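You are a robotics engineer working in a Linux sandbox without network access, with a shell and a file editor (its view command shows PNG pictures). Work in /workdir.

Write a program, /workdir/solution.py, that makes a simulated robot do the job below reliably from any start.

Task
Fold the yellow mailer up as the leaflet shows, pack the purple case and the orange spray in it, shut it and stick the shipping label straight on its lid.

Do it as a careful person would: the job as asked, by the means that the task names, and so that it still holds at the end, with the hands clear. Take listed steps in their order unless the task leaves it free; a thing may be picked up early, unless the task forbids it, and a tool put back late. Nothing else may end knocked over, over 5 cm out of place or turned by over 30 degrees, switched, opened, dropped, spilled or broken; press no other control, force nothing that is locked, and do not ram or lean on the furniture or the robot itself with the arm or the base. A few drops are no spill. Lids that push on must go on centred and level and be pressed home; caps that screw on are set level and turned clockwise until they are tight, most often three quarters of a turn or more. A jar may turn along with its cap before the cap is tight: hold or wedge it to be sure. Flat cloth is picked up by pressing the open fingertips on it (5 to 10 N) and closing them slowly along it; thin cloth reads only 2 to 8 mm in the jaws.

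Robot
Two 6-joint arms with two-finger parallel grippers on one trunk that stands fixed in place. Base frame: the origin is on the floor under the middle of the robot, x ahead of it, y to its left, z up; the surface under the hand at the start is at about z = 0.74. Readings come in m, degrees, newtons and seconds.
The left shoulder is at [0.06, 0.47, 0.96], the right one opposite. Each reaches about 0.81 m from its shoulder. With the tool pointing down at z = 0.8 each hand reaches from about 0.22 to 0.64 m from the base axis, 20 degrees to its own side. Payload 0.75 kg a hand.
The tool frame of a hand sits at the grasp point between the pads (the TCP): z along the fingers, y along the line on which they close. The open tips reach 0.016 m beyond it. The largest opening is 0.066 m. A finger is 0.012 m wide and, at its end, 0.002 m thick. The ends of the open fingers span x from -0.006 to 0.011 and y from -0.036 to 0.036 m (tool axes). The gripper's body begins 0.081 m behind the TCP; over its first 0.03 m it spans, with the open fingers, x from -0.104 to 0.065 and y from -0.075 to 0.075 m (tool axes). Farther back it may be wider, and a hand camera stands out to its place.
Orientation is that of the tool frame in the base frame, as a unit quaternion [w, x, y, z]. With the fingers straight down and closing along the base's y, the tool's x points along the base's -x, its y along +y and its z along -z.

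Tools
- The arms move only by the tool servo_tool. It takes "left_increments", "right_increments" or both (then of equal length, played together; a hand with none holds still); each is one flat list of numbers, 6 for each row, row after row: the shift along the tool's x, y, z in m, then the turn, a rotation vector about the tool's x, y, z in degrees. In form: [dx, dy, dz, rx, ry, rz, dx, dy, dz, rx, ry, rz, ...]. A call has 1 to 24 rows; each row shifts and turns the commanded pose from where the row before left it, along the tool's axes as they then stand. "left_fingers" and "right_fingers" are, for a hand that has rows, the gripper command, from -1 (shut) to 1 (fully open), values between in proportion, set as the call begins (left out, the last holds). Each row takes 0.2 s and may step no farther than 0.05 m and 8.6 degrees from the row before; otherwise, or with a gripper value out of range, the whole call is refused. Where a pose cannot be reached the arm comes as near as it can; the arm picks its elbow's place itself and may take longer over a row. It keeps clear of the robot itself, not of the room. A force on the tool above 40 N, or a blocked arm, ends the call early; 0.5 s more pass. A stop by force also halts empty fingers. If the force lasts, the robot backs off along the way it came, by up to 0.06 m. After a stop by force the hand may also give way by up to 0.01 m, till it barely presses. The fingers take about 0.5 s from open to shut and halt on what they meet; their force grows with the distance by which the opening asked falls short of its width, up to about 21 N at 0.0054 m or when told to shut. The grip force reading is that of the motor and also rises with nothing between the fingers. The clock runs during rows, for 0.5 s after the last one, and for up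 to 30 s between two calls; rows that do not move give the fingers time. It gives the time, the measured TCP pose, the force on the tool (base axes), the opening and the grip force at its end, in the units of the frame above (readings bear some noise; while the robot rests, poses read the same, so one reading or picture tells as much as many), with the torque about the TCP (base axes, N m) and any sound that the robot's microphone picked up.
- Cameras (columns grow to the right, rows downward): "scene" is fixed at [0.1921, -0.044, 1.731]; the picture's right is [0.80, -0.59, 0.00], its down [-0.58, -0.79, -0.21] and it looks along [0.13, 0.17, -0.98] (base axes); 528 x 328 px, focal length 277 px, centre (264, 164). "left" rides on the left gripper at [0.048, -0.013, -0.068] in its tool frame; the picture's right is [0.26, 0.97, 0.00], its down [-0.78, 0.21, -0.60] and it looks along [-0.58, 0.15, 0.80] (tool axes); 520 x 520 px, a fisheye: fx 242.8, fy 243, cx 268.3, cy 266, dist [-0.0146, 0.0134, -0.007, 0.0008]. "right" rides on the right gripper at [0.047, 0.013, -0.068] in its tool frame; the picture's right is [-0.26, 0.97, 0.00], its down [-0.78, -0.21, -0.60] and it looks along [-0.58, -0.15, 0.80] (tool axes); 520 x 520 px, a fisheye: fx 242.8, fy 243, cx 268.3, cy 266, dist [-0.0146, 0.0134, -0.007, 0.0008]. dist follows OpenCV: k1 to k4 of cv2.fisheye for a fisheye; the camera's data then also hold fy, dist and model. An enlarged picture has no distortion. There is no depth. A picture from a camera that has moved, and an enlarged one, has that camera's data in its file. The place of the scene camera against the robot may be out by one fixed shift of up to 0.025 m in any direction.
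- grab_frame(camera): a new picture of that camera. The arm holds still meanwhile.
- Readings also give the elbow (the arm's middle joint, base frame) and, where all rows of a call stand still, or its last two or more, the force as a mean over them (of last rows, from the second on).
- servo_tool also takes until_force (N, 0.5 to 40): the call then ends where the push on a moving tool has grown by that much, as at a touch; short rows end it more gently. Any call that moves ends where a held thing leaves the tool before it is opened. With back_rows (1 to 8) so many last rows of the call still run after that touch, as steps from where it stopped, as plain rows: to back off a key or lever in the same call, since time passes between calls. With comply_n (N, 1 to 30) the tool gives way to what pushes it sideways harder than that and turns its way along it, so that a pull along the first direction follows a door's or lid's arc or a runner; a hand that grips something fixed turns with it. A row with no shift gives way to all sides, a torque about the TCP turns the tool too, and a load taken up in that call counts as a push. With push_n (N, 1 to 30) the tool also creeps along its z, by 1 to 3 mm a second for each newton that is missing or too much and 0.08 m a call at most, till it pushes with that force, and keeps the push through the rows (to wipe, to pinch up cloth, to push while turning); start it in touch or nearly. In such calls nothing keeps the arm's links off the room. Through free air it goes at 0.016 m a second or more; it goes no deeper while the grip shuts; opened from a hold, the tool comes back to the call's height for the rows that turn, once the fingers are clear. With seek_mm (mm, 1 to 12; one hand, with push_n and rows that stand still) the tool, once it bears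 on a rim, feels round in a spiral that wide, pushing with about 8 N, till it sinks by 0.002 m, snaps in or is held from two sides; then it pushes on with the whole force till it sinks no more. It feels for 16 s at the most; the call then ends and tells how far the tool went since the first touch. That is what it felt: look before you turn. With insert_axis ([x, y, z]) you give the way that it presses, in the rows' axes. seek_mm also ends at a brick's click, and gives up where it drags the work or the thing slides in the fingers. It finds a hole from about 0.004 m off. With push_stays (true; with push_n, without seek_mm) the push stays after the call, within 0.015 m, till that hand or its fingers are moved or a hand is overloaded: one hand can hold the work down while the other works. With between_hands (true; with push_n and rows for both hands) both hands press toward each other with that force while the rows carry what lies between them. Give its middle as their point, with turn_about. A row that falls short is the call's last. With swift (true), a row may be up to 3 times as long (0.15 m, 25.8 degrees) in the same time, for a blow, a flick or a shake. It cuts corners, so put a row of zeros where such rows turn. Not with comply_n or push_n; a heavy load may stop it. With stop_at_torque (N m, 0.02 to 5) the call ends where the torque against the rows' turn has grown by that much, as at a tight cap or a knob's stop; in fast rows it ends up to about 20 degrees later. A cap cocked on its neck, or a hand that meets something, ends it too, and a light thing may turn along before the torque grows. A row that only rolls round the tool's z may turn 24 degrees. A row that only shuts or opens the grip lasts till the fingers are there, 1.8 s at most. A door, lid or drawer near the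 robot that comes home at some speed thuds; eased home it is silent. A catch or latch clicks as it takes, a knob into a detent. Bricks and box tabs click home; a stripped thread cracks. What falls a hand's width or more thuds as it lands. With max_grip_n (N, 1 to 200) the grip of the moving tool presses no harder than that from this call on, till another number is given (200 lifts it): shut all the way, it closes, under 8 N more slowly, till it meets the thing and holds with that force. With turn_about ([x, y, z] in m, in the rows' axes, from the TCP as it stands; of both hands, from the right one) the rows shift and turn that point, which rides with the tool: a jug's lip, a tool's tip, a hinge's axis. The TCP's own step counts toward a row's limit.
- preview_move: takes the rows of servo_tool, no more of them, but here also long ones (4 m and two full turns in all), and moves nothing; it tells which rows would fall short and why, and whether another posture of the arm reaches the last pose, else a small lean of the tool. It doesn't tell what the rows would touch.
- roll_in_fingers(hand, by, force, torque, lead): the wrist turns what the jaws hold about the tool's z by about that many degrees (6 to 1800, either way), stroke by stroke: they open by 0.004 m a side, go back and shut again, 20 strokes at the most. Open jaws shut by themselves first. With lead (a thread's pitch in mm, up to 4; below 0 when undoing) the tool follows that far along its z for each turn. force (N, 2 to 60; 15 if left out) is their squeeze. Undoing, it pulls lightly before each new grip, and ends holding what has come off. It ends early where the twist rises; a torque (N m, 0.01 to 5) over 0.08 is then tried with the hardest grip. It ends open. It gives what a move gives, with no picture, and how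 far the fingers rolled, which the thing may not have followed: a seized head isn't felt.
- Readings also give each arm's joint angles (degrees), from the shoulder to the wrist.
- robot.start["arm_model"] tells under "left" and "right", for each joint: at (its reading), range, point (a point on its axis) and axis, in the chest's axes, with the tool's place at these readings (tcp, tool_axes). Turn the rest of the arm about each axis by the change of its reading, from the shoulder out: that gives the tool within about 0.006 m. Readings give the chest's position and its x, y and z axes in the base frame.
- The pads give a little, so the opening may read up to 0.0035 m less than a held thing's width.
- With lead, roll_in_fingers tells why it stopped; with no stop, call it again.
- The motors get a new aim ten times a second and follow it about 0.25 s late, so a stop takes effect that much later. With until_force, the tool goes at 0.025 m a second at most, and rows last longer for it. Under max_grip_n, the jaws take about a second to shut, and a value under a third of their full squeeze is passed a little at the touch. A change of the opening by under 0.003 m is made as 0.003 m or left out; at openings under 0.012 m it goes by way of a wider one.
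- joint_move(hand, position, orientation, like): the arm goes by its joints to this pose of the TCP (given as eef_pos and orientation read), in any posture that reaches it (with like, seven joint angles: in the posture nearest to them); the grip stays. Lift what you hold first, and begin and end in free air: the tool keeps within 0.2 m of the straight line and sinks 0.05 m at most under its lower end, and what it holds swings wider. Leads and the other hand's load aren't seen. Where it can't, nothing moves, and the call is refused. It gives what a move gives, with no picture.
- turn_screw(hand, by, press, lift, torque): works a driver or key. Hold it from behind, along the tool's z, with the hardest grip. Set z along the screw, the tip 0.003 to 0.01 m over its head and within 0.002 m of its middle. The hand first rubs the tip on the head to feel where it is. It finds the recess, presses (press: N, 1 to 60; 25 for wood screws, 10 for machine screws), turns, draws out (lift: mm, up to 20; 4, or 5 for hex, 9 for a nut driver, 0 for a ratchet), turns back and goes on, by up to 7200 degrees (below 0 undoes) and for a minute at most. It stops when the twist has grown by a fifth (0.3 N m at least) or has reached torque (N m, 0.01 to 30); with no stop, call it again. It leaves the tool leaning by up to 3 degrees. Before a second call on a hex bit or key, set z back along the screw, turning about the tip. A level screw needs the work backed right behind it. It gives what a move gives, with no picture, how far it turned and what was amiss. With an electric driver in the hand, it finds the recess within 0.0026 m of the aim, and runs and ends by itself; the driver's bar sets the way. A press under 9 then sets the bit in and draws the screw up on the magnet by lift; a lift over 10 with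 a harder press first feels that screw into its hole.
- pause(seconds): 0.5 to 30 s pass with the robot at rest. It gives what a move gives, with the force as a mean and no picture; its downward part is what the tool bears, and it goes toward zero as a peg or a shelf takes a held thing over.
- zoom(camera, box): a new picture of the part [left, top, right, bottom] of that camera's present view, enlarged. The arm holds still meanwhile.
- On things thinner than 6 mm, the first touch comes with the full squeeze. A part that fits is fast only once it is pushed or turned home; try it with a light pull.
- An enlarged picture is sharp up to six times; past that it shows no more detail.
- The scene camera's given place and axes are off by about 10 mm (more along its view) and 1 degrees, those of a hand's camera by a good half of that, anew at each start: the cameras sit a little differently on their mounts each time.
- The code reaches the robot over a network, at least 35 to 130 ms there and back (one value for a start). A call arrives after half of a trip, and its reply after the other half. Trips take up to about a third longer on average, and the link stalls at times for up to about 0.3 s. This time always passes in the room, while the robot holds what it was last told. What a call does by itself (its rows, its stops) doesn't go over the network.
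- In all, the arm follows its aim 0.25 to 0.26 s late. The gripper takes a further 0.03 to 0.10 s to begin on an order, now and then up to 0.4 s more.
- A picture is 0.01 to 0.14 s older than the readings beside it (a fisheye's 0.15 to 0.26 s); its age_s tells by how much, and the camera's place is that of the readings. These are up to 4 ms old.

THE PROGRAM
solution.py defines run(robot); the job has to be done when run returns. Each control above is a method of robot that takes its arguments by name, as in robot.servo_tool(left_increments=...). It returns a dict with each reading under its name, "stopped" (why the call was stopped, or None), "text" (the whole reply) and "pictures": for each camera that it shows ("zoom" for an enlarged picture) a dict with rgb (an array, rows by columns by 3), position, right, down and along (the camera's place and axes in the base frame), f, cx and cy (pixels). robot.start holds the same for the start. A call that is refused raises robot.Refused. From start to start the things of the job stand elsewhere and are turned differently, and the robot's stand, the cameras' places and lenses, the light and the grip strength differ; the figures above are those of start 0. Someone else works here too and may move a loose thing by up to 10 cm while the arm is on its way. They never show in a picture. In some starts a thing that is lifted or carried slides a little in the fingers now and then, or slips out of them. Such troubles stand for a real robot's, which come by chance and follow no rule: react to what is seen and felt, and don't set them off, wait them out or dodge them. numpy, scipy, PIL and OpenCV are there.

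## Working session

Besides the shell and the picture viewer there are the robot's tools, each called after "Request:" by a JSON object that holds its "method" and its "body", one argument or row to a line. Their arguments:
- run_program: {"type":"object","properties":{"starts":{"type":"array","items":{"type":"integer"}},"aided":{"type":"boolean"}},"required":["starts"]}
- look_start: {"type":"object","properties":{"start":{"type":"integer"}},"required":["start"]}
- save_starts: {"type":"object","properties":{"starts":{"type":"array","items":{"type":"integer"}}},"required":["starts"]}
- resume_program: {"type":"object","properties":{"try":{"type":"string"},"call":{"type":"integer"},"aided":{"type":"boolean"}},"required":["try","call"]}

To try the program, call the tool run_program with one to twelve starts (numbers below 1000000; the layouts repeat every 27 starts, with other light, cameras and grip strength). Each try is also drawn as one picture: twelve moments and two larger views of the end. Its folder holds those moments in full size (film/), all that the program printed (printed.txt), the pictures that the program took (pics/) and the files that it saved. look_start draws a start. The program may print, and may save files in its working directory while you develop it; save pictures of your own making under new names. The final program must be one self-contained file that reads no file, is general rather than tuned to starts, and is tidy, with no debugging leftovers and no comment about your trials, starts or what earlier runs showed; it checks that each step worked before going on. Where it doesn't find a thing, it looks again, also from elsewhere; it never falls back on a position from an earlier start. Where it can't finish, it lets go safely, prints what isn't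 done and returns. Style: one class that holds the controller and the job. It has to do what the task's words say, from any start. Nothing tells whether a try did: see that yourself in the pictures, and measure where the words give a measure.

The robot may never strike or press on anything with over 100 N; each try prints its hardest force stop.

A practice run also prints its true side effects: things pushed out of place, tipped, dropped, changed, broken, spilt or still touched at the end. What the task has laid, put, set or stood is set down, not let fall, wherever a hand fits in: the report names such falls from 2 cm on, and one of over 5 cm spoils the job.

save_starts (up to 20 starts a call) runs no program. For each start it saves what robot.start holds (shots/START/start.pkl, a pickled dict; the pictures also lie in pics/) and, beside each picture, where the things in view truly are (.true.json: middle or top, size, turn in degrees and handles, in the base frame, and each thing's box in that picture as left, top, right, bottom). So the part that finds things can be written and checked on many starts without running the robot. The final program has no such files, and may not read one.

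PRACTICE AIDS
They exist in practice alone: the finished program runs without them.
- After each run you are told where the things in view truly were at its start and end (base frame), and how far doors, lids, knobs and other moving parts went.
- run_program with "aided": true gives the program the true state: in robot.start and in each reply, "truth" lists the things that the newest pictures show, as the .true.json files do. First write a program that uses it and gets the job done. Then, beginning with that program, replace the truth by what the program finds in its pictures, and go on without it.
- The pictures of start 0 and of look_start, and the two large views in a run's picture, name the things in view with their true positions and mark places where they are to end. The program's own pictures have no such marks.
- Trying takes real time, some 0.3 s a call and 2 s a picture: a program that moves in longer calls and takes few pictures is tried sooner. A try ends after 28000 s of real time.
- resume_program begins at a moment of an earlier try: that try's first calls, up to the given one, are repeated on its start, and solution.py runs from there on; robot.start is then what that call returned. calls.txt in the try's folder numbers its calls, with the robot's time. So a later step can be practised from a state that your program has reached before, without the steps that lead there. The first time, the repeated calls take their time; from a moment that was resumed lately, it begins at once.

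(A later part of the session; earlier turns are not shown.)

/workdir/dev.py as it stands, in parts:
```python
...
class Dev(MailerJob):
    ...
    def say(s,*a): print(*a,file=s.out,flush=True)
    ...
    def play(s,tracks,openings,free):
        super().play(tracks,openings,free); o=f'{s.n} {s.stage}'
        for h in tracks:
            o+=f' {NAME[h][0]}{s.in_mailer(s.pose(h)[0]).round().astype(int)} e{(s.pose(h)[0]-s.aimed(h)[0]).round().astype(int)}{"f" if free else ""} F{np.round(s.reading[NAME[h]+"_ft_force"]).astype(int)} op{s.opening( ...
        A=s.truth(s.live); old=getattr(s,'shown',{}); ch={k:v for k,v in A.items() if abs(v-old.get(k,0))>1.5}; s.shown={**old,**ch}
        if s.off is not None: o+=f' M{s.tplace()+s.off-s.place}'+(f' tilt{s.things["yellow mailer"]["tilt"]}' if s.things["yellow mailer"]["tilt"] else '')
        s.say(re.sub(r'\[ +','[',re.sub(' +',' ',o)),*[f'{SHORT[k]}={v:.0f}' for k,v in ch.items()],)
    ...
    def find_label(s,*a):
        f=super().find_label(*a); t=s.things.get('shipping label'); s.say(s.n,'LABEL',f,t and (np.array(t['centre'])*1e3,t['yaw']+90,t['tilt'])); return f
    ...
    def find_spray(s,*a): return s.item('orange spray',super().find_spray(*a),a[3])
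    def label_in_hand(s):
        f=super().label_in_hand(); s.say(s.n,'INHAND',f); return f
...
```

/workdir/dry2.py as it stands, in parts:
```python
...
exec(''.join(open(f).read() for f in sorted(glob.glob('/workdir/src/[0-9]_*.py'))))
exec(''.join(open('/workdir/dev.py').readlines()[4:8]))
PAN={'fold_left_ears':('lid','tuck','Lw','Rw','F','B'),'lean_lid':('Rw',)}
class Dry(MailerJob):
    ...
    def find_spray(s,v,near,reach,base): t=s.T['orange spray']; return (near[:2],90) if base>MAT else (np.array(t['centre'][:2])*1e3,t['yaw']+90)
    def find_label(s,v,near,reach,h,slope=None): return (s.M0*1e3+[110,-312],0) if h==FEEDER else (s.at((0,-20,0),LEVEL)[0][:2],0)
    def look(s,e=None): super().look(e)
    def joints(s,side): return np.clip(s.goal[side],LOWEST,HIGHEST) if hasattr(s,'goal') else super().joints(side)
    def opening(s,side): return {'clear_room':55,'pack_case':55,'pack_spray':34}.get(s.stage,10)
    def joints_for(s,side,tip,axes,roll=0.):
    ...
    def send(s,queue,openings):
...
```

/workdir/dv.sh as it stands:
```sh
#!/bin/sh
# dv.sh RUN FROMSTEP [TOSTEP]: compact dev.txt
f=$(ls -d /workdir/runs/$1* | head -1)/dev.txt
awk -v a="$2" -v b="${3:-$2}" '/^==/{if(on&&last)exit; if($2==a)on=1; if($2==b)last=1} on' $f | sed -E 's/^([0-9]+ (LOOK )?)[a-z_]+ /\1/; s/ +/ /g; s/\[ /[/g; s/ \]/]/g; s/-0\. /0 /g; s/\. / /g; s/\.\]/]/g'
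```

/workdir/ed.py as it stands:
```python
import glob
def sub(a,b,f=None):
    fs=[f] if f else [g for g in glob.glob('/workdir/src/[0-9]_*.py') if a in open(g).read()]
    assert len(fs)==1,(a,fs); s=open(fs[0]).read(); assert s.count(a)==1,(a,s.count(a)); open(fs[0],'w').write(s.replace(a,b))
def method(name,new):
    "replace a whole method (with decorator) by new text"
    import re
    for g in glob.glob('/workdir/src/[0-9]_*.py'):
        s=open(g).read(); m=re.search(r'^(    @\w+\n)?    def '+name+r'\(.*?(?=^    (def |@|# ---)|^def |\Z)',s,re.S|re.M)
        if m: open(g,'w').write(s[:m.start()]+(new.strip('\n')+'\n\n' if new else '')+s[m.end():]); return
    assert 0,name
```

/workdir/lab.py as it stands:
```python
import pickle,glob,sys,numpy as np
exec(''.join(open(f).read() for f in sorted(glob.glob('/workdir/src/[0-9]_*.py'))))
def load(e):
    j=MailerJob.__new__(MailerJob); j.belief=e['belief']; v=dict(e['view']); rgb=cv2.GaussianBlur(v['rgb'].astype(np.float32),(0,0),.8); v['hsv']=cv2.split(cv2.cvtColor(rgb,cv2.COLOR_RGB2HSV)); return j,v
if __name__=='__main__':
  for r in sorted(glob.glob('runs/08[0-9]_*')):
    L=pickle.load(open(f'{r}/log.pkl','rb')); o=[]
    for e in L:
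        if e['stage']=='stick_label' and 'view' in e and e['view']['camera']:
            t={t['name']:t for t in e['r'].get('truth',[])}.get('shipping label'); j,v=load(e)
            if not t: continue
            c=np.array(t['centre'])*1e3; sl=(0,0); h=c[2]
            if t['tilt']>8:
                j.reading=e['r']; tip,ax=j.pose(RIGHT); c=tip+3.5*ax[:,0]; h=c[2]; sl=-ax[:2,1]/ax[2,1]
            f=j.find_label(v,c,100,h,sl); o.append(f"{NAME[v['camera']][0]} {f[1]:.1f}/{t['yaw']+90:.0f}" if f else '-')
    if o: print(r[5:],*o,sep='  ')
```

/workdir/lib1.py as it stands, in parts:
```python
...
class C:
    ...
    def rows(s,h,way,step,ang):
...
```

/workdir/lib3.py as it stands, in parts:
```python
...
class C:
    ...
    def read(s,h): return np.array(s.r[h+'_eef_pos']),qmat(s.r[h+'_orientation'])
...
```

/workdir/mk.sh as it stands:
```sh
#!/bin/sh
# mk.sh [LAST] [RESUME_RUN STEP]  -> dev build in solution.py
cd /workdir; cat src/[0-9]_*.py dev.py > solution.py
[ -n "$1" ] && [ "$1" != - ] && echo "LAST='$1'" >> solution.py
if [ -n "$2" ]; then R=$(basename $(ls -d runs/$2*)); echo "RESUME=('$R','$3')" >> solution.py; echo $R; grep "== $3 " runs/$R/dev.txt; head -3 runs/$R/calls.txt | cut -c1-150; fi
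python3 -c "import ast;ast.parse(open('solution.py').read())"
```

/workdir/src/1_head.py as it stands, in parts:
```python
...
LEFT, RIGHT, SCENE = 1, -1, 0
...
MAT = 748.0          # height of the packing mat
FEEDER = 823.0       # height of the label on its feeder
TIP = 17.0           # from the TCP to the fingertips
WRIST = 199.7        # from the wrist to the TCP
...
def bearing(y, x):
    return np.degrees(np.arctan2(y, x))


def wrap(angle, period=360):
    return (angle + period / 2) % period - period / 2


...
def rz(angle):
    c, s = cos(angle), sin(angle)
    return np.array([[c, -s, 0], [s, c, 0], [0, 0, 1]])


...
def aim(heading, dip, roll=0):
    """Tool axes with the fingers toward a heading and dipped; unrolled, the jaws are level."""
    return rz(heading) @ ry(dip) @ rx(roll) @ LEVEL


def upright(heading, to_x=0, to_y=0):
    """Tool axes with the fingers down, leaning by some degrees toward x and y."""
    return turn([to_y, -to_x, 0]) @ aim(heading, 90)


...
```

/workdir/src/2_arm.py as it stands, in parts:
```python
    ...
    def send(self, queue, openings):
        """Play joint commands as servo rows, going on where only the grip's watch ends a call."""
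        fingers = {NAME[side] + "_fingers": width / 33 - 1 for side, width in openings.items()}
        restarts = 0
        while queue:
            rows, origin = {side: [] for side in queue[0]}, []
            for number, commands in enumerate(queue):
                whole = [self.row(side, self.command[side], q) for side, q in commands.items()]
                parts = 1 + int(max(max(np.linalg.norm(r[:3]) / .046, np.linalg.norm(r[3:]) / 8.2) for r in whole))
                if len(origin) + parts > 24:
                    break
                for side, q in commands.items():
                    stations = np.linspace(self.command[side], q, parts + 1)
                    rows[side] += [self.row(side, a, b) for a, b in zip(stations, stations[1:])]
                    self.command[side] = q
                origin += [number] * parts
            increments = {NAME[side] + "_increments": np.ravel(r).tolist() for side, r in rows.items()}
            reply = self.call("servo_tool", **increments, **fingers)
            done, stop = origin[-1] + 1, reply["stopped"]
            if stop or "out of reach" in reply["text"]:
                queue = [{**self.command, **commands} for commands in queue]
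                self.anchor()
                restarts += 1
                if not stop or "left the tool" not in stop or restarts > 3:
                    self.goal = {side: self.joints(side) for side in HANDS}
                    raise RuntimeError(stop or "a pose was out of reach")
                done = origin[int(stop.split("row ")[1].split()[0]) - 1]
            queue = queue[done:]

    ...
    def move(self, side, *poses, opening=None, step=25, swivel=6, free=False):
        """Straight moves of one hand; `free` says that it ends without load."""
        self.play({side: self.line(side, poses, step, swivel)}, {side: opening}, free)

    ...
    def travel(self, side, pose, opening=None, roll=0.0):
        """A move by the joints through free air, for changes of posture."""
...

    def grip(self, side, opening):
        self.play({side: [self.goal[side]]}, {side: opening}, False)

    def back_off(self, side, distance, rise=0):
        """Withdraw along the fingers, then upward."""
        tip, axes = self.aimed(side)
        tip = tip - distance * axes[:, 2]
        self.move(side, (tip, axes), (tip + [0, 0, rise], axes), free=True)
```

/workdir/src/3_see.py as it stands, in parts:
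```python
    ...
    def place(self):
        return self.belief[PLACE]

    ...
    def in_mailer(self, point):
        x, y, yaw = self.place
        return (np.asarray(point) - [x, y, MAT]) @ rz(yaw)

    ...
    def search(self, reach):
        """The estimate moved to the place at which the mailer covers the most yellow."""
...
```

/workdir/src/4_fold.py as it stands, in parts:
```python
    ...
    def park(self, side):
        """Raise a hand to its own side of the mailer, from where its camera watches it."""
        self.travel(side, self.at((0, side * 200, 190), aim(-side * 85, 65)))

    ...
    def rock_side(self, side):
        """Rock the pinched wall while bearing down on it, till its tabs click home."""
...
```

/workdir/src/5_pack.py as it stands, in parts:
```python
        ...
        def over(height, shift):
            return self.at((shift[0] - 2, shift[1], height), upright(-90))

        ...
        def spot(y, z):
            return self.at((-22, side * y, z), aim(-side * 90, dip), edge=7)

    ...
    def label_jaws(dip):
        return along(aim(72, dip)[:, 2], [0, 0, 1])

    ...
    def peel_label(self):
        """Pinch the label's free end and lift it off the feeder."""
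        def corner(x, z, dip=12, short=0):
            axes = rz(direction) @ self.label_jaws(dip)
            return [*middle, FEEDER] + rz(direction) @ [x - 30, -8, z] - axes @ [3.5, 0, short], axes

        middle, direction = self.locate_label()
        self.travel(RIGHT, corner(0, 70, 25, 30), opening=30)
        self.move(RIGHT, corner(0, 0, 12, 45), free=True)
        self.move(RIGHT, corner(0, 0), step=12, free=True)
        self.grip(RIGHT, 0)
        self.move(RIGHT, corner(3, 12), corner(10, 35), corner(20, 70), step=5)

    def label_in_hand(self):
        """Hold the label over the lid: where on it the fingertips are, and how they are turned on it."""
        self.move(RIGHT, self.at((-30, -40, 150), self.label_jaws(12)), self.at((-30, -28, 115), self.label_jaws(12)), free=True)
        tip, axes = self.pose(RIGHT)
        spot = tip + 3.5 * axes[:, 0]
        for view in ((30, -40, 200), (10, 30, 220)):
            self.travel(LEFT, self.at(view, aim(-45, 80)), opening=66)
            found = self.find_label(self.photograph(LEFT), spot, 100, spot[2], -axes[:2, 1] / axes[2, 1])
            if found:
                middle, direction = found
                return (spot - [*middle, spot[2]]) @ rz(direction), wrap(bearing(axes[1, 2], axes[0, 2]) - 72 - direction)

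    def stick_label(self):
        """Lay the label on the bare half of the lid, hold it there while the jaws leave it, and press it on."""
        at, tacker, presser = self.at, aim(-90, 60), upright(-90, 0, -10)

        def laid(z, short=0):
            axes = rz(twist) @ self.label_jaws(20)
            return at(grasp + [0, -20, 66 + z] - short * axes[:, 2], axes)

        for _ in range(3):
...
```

```bash
cd /workdir && sed -i "s/j.reading=e\['r'\]/j.reading=RD/; s/^    for e in L:/    RD={}\n    for e in L:\n        RD.update(e['r'])/" lab.py && python3 lab.py; python3 - <<'E'
import pickle,numpy as np,glob
for r in ['runs/082_start59','runs/081_start30','runs/081_start8']:
    L=pickle.load(open(f'{r}/log.pkl','rb'))
    for i,e in enumerate(L):
        if e['r'].get('stopped') and e['stage'] in('fold_right_wing','fold_left_wing','shut_lid'):
            print(r[5:],e['stage'],e['r']['stopped'][:40])
            for f in L[i-1:i+4]:
                T={t['name']:t for t in f['r'].get('truth',[])}; R=f['r']
                print('  ',f['n'],f['control'][:5],R['clock'],'L',R.get('left_eef_pos'),R.get('left_ft_force'),'R',R.get('right_ft_force'),T.get('yellow mailer',{}).get('centre'))
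E
```

```text
080_start10  r -0.2/0  l -1.2/1  l 0.2/2  r 2.8/2
080_start13  r 0.5/0  l 0.4/2  l 3.0/4  r 5.2/4
081_start30  r -0.2/0  l 1.8/3  l 3.6/4  r 5.3/4
081_start38  r -0.3/0  l -1.1/-1  l 0.7/1  r 2.8/1
081_start52  r -0.1/0  l -0.9/1  l 2.5/3  r 4.2/3
081_start8  r 0.0/0  l 0.2/2  l 0.8/2  r 3.6/2
082_start21  r 0.0/0  l -5.2/-5  l -4.5/-4  r -2.3/-4
082_start34  r -0.1/0  l -0.2/2  l 4.9/6  r 7.2/6
082_start49  r -0.6/0  l -0.7/1  l 2.1/3  r 4.2/3
082_start51  r 0.1/0  l 0.2/1  l 2.6/3  r 4.9/3
082_start59  r 0.0/0  l 4.7/7  l 9.5/11  r 12.1/11
082_start77  r 0.0/0  l 1.3/3  l 6.2/7  r 8.6/7
082_start59 fold_right_wing stopped in row 1 (right hand): the held 
   430 servo 836.5 L [0.3941, 0.1848, 0.8352] [0.2, 0.5, 24.3] R [-12.0, -6.1, 3.8] [0.396, 0.087, 0.749]
   431 servo 838.0 L [0.3871, 0.1909, 0.8161] [-2.3, 1.6, 0.6] R [-6.4, -4.2, 0.3] [0.385, 0.065, 0.75]
   432 joint 839.4 L [0.387, 0.191, 0.8161] [-2.8, 0.7, -0.3] R [-7.7, -5.3, -0.1] [0.384, 0.064, 0.749]
   433 joint 840.2 L [0.3871, 0.191, 0.8162] [-1.2, -0.1, -0.3] R [-8.0, -4.9, -0.3] [0.384, 0.064, 0.749]
   434 servo 841.0 L [0.3868, 0.191, 0.8159] [2.0, -0.4, 3.4] R [-13.7, -8.7, 3.6] [0.385, 0.064, 0.749]
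082_start59 shut_lid stopped in row 3 (right hand): the held 
   453 servo 885.7 L [0.3544, 0.2652, 0.9169] [9.7, -2.8, -5.7] R [0.8, 1.7, 4.9] [0.386, 0.064, 0.749]
   454 servo 887.3 L [0.3543, 0.2659, 0.9172] [-1.6, -2.7, 1.1] R [1.5, 2.3, -0.5] [0.386, 0.063, 0.749]
   455 joint 888.2 L [0.354, 0.266, 0.917] [-0.9, 0.9, -3.5] R [1.0, 1.8, -0.7] [0.386, 0.063, 0.749]
   456 joint 889.0 L [0.3541, 0.266, 0.917] [-1.6, 0.8, -2.0] R [-1.0, 0.4, 1.0] [0.386, 0.063, 0.749]
   457 servo 890.7 L [0.3527, 0.2663, 0.919] [7.0, -3.0, -5.6] R [-7.6, -8.2, 3.3] [0.386, 0.063, 0.749]
081_start30 shut_lid stopped in row 3 (right hand): the held 
   450 servo 903.0 L [0.3553, 0.2864, 0.9022] [-0.5, 0.0, -6.5] R [0.0, 1.9, 4.3] [0.396, 0.092, 0.749]
   451 servo 904.5 L [0.3553, 0.2871, 0.9028] [1.6, 0.7, 0.3] R [0.7, 0.3, 0.2] [0.398, 0.092, 0.749]
   452 joint 905.3 L [0.3552, 0.2872, 0.9028] [-1.8, -0.8, -2.6] R [0.5, 0.7, 0.0] [0.398, 0.092, 0.749]
   453 joint 906.2 L [0.3553, 0.2872, 0.9029] [-1.7, 0.2, -2.1] R [-1.6, -1.8, -0.1] [0.398, 0.092, 0.749]
   454 servo 907.9 L [0.3561, 0.2882, 0.9032] [-0.5, -1.3, -6.4] R [-6.7, -9.5, 4.8] [0.398, 0.092, 0.749]
081_start8 fold_left_wing stopped in row 1 (left hand): the held t
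   384 servo 778.9 L [0.4778, 0.1344, 0.897] [-11.6, 6.6, 4.0] R [-2.1, -1.6, 16.4] [0.388, 0.091, 0.75]
   385 servo 780.3 L [0.4775, 0.132, 0.8954] [-5.5, 1.0, 0.5] R [-0.4, -0.8, 0.2] [0.385, 0.097, 0.75]
   386 joint 781.1 L [0.4774, 0.1321, 0.8953] [-6.7, 1.9, -1.3] R [-0.3, 0.2, 0.1] [0.385, 0.097, 0.749]
   387 joint 782.0 L [0.4774, 0.1321, 0.8953] [-5.8, 3.2, -1.6] R [2.9, 2.8, -0.3] [0.385, 0.097, 0.749]
   388 servo 782.8 L [0.4774, 0.132, 0.8953] [-10.8, 3.6, 2.5] R [0.7, 2.0, 12.1] [0.385, 0.097, 0.75]
```

```bash
cd /workdir
python3 - <<'E'
from ed import *
sub('np.ravel(r).tolist() for side, r in rows.items()}','np.round(r, 8).ravel().tolist() for side, r in rows.items()}')
method('grip','''
    def grip(self, side, opening):
        self.send([{side: self.command[side]}], {side: opening})
''')
sub('''                return (spot - [*middle, spot[2]]) @ rz(direction), wrap(bearing(axes[1, 2], axes[0, 2]) - 72 - direction)
''','''                twist = wrap(bearing(axes[1, 2], axes[0, 2]) - 72 - direction)
                return (spot - [*middle, spot[2]]) @ rz(direction), twist * (abs(twist) > 4)
''')
method('stick_label','''
    def lay_label(self):
        """Lay the label on the bare half of the lid, and hold it there while the jaws leave it."""
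        at, tacker = self.at, aim(-90, 60)

        def laid(z, short=0):
            axes = rz(twist - PEEL_TURN) @ self.label_jaws(20)
            return at(grasp + [0, -18, 66 + z] - short * axes[:, 2], axes)

        self.peel_label()
        held = self.label_in_hand()
        self.travel(LEFT, at((10, 110, 170), tacker), opening=30)
        if not held:
            raise RuntimeError("the label did not come off the feeder")
        grasp, twist = held
        self.move(RIGHT, laid(30), free=True)
        self.move(RIGHT, laid(8), step=4, free=True)
        self.rest.pop(RIGHT)
        self.move(LEFT, at((15, 10, 110), tacker), at((15, -12, 76), tacker, edge=8), free=True)
        self.move(LEFT, at((15, -12, 58), tacker, edge=8), step=4)
        self.grip(RIGHT, 10)
        self.move(RIGHT, laid(10, 40), step=4)
        self.move(RIGHT, laid(45, 90), laid(90, 130))
        self.move(LEFT, at((15, -12, 80), tacker, edge=8))

    def label_on_lid(self):
        """Where the label lies in the mailer's frame and how it is turned, seen from above."""
        self.travel(LEFT, self.at((20, -20, 170), aim(-70, 80)), opening=66)
        self.look()
        found = self.find_label(self.views[1], self.place, 90, MAT + 66)
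        return found and (self.in_mailer([*found[0], MAT]), wrap(found[1] - self.place[2], 180))

    def stick_label(self):
        """Lay the label on the lid, unless it lies there already, and press it on all over."""
        at, presser = self.at, upright(-90, 0, -10)
        found = self.label_on_lid()
        if not found:
            self.park(LEFT)
            self.lay_label()
        middle = found[0] if found else (0, -20)
        for x, y in ((22, 17), (22, 0), (22, -17), (-22, -17), (-22, 0), (-22, 17)):
            above, pressed = (at((middle[0] + x, middle[1] + y, z), presser) for z in (76, 58))
            self.move(LEFT, above, opening=22)
            self.move(LEFT, pressed, pressed, above, step=6)
        self.back_off(LEFT, 60)
        found = self.label_on_lid()
        self.park(LEFT)
        if not found or abs(found[1]) > 6:
            raise RuntimeError("the label is not straight on the lid")
''')
sub('''        self.grip(RIGHT, 0)
        self.move(RIGHT, corner(3, 12), corner(10, 35), corner(20, 70), step=5)
''','''        self.grip(RIGHT, 0)
        self.move(RIGHT, corner(3, 12), corner(10, 35), corner(20, 70), step=5)
        self.rest[RIGHT] = self.at((-30, -26, 74), rz(-PEEL_TURN) @ self.label_jaws(20))
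''')
sub('''TIP = 17.0 ''','''PEEL_TURN = 2.0      # by how much peeling turns the label in the fingers
TIP = 17.0 ''')
sub('''        if not held:
            raise RuntimeError("the label did not come off the feeder")''','''        if not held:
            raise RuntimeError("the label is not to be seen in the fingers")''')
E
python3 - <<'E'
s=open('/workdir/dry2.py').read()
s=s.replace("    def find_label(s,v,near,reach,h,slope=None): return ","    def find_label(s,v,near,reach,h,slope=None):\n        if h==FEEDER: s.peeled=1\n        if not hasattr(s,'peeled'): return None\n        return ")
open('/workdir/dry2.py','w').write(s)
s=open('/workdir/dev.py').read()
s=s.replace("        super().play(tracks,openings,free); o=","        super().play(tracks,openings,free); s.report(tracks,free)\n    def grip(s,h,o): super().grip(h,o); s.report([h],False)\n    def report(s,tracks,free):\n        o=")
s=s.replace("    def label_in_hand(s):","    def rock_side(s,h):\n        n=s.n; super().rock_side(h); s.say(s.n,'NOTE rocks',s.n-n-1)\n    def label_in_hand(s):")
open('/workdir/dev.py','w').write(s)
E
python3 dry2.py 21 | tail -3
python3 - <<'E'
import glob,re
for r in sorted(glob.glob('/workdir/runs/08[0-2]_*')):
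    d=open(r+'/dev.txt').read(); o=[]
    for st in('close_left_side','close_right_side'):
        L=[l for l in d.split('\n') if re.match(r'\d+ '+st+' |\d+ HEARD',l)]
        try:
            i=max(k for k,l in enumerate(L) if 'HEARD' in l and k+1<len(L) and st in L[k+1] and st in L[k-1])
            ops=[re.search(r'op([\d.]+)',l).group(1) for l in L[:i+2] if st in l]
            k=max(j for j,x in enumerate(ops) if float(x)>17); o.append(' '.join(ops[k+1:]))
        except ValueError: pass
    if o: print(r[14:],*o,sep=' | ')
E
```

```text
fold_tuck r.cam/feeder=8@4[21]
fold_left_wing r.cam/feeder=8@1[21]
stick_label r.f/feeder=5@8[21] r.rail/feeder=7@9[21] r.body/feeder=7@17[21] l.f/r f=5@16[21] r.rail/label=2@18[21]
080_start10 | 10.6 9.5 10.3 9.9 | 11.0 9.2
080_start13 | 11.1 9.2 10.8 9.5 | 11.1 8.9
081_start30 | 15.5 9.7 9.7 | 10.9 9.0
081_start38 | 8.8 9.5 9.7 | 11.2 8.8
081_start52 | 12.5 9.3 10.6 9.9 | 11.8 9.3 12.2 9.3
081_start8 | 13.6 9.4 9.6 | 9.0 11.7 8.5
082_start21 | 8.4 9.5 9.8 9.5 10.1 | 10.9 8.8
082_start34 | 11.2 9.2 10.8 9.6 10.8 9.8 10.8 9.6 | 11.6 9.4 12.0 9.6
082_start49 | 14.4 9.4 9.8 | 10.6 9.0
082_start51 | 14.3 12.2 9.9 10.1 | 11.3 9.2 11.8 9.5
082_start59 | 8.6 10.2 9.7 | 15.4 11.5 9.0
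082_start77 | 16.5 10.2 9.2 9.9 9.6 | 8.9 11.6 8.9<stdin>:5: SyntaxWarning: invalid escape sequence '\d'
```

```bash
cd /workdir && sh dv.sh 082_start34 close_left_side | sed -n '17,36p' | cut -c1-130; sh dv.sh 082_start49 close_left_side | sed -n '22,31p' | cut -c1-130
```

```text
247 l[-4 68 33] e[3 0 2] F[-9 10 4] op48.2 M[1.4 2.8 0.9] Li=29 Lt=98 Lo=88
248 l[-6 71 25] e[2 -2 2] F[-9 8 4] op48.2 M[1.4 2.8 0.9] Li=40
249 l[-5 73 24] e[2 0 1] F[-9 10 5] op33.6 M[2.4 1.8 0.9] Li=50
250 l[-5 73 24] e[3 0 1] F[0 0 0] op35.8 M[2.4 2.8 0.9]
251 l[-6 77 19] e[1 -2 1] F[-8 9 2] op35.8 M[1.4 2.8 0.9] Li=54
252 l[-6 79 19] e[1 0 1] F[-9 10 4] op24.6 M[2.4 2.8 0.9] Li=64
253 l[-6 79 19] e[1 0 1] F[-5 4 -1] op25.2 M[2.4 2.8 0.9]
254 l[-6 79 18] e[1 -3 4] F[-11 9 8] op25.4 M[2.4 2.8 0.9]
255 l[-6 79 18] e[2 -3 4] F[-1 1 11] op24.0 M[2.4 1.8 0.9] Li=67 Lt=95
256 l[-3 81 18] e[5 3 9] F[1 3 10] op11.2 M[5.4 -1.2 0.9] tilt1 Li=109 Lt=69
257 l[-2 83 17] e[5 -1 8] F[-8 12 12] op9.2 M[5.4 -1.2 0.9] tilt1 Lo=90
258 l[-2 82 15] e[5 -3 8] F[10 -11 2] op10.8 M[5.4 -1.2 0.9] tilt2
259 l[-2 84 14] e[5 0 8] F[-12 15 12] op9.6 M[5.4 -0.2 0.9] tilt2 Lt=71
260 l[-2 82 13] e[5 -3 8] F[10 -9 3] op10.8 M[5.4 -0.2 0.9] tilt2 Li=108
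261 l[-2 84 11] e[6 -1 8] F[-11 15 12] op9.8 M[5.4 -1.2 0.9] tilt2 Li=102 Lt=78
262 l[-2 82 10] e[5 -3 8] F[11 -10 3] op10.8 M[5.4 -0.2 0.9] tilt2
263 HEARD heard: click, click
263 l[-2 84 9] e[6 0 8] F[-12 16 14] op9.6 M[5.4 -0.2 0.9] tilt2 Li=101 Lt=80
264 l[-5 84 8] e[2 -1 1] F[11 -10 -4] op8.6 M[3.4 0.8 1.9] tilt2
265 r[59 -111 46] e[2 0 9] F[-2 0 -2] op30.0 M[1.4 1.8 0.9] Rbe=-1
270 l[-6 76 20] e[1 -3 2] F[-8 8 2] op37.1 M[3.3 4.2 0.3] tilt2
271 l[-6 78 19] e[2 -1 1] F[-4 7 8] op23.7 M[5.3 1.2 0.3] tilt2 Li=71 Lt=91
272 l[-5 78 19] e[2 -1 1] F[-4 6 6] op25.1 M[6.3 2.2 0.3] tilt2 Li=66 Lt=95
273 l[-5 79 19] e[2 -4 5] F[-9 9 8] op25.3 M[6.3 2.2 0.3] tilt2
274 l[-4 82 18] e[3 0 4] F[-6 9 10] op14.4 M[7.3 0.2 0.3] tilt1 Li=103 Lt=70
275 l[-3 83 17] e[4 0 7] F[6 -4 6] op9.4 M[8.3 -1.8 0.3] tilt3 Li=111
276 HEARD heard: click, click
276 l[-2 84 16] e[5 -1 8] F[-11 13 11] op9.8 M[9.3 -1.8 0.3] tilt3 Li=100 Lt=80
277 l[-5 86 16] e[3 1 1] F[10 -8 -5] op8.5 M[6.3 1.2 0.3] tilt3
278 r[61 -110 46] e[3 1 9] F[-7 -5 3] op29.9 M[5.3 1.2 0.3] tilt1 Rbe=-2
```

```bash
cd /workdir && sh mk.sh -
```

```text
(no output)
```

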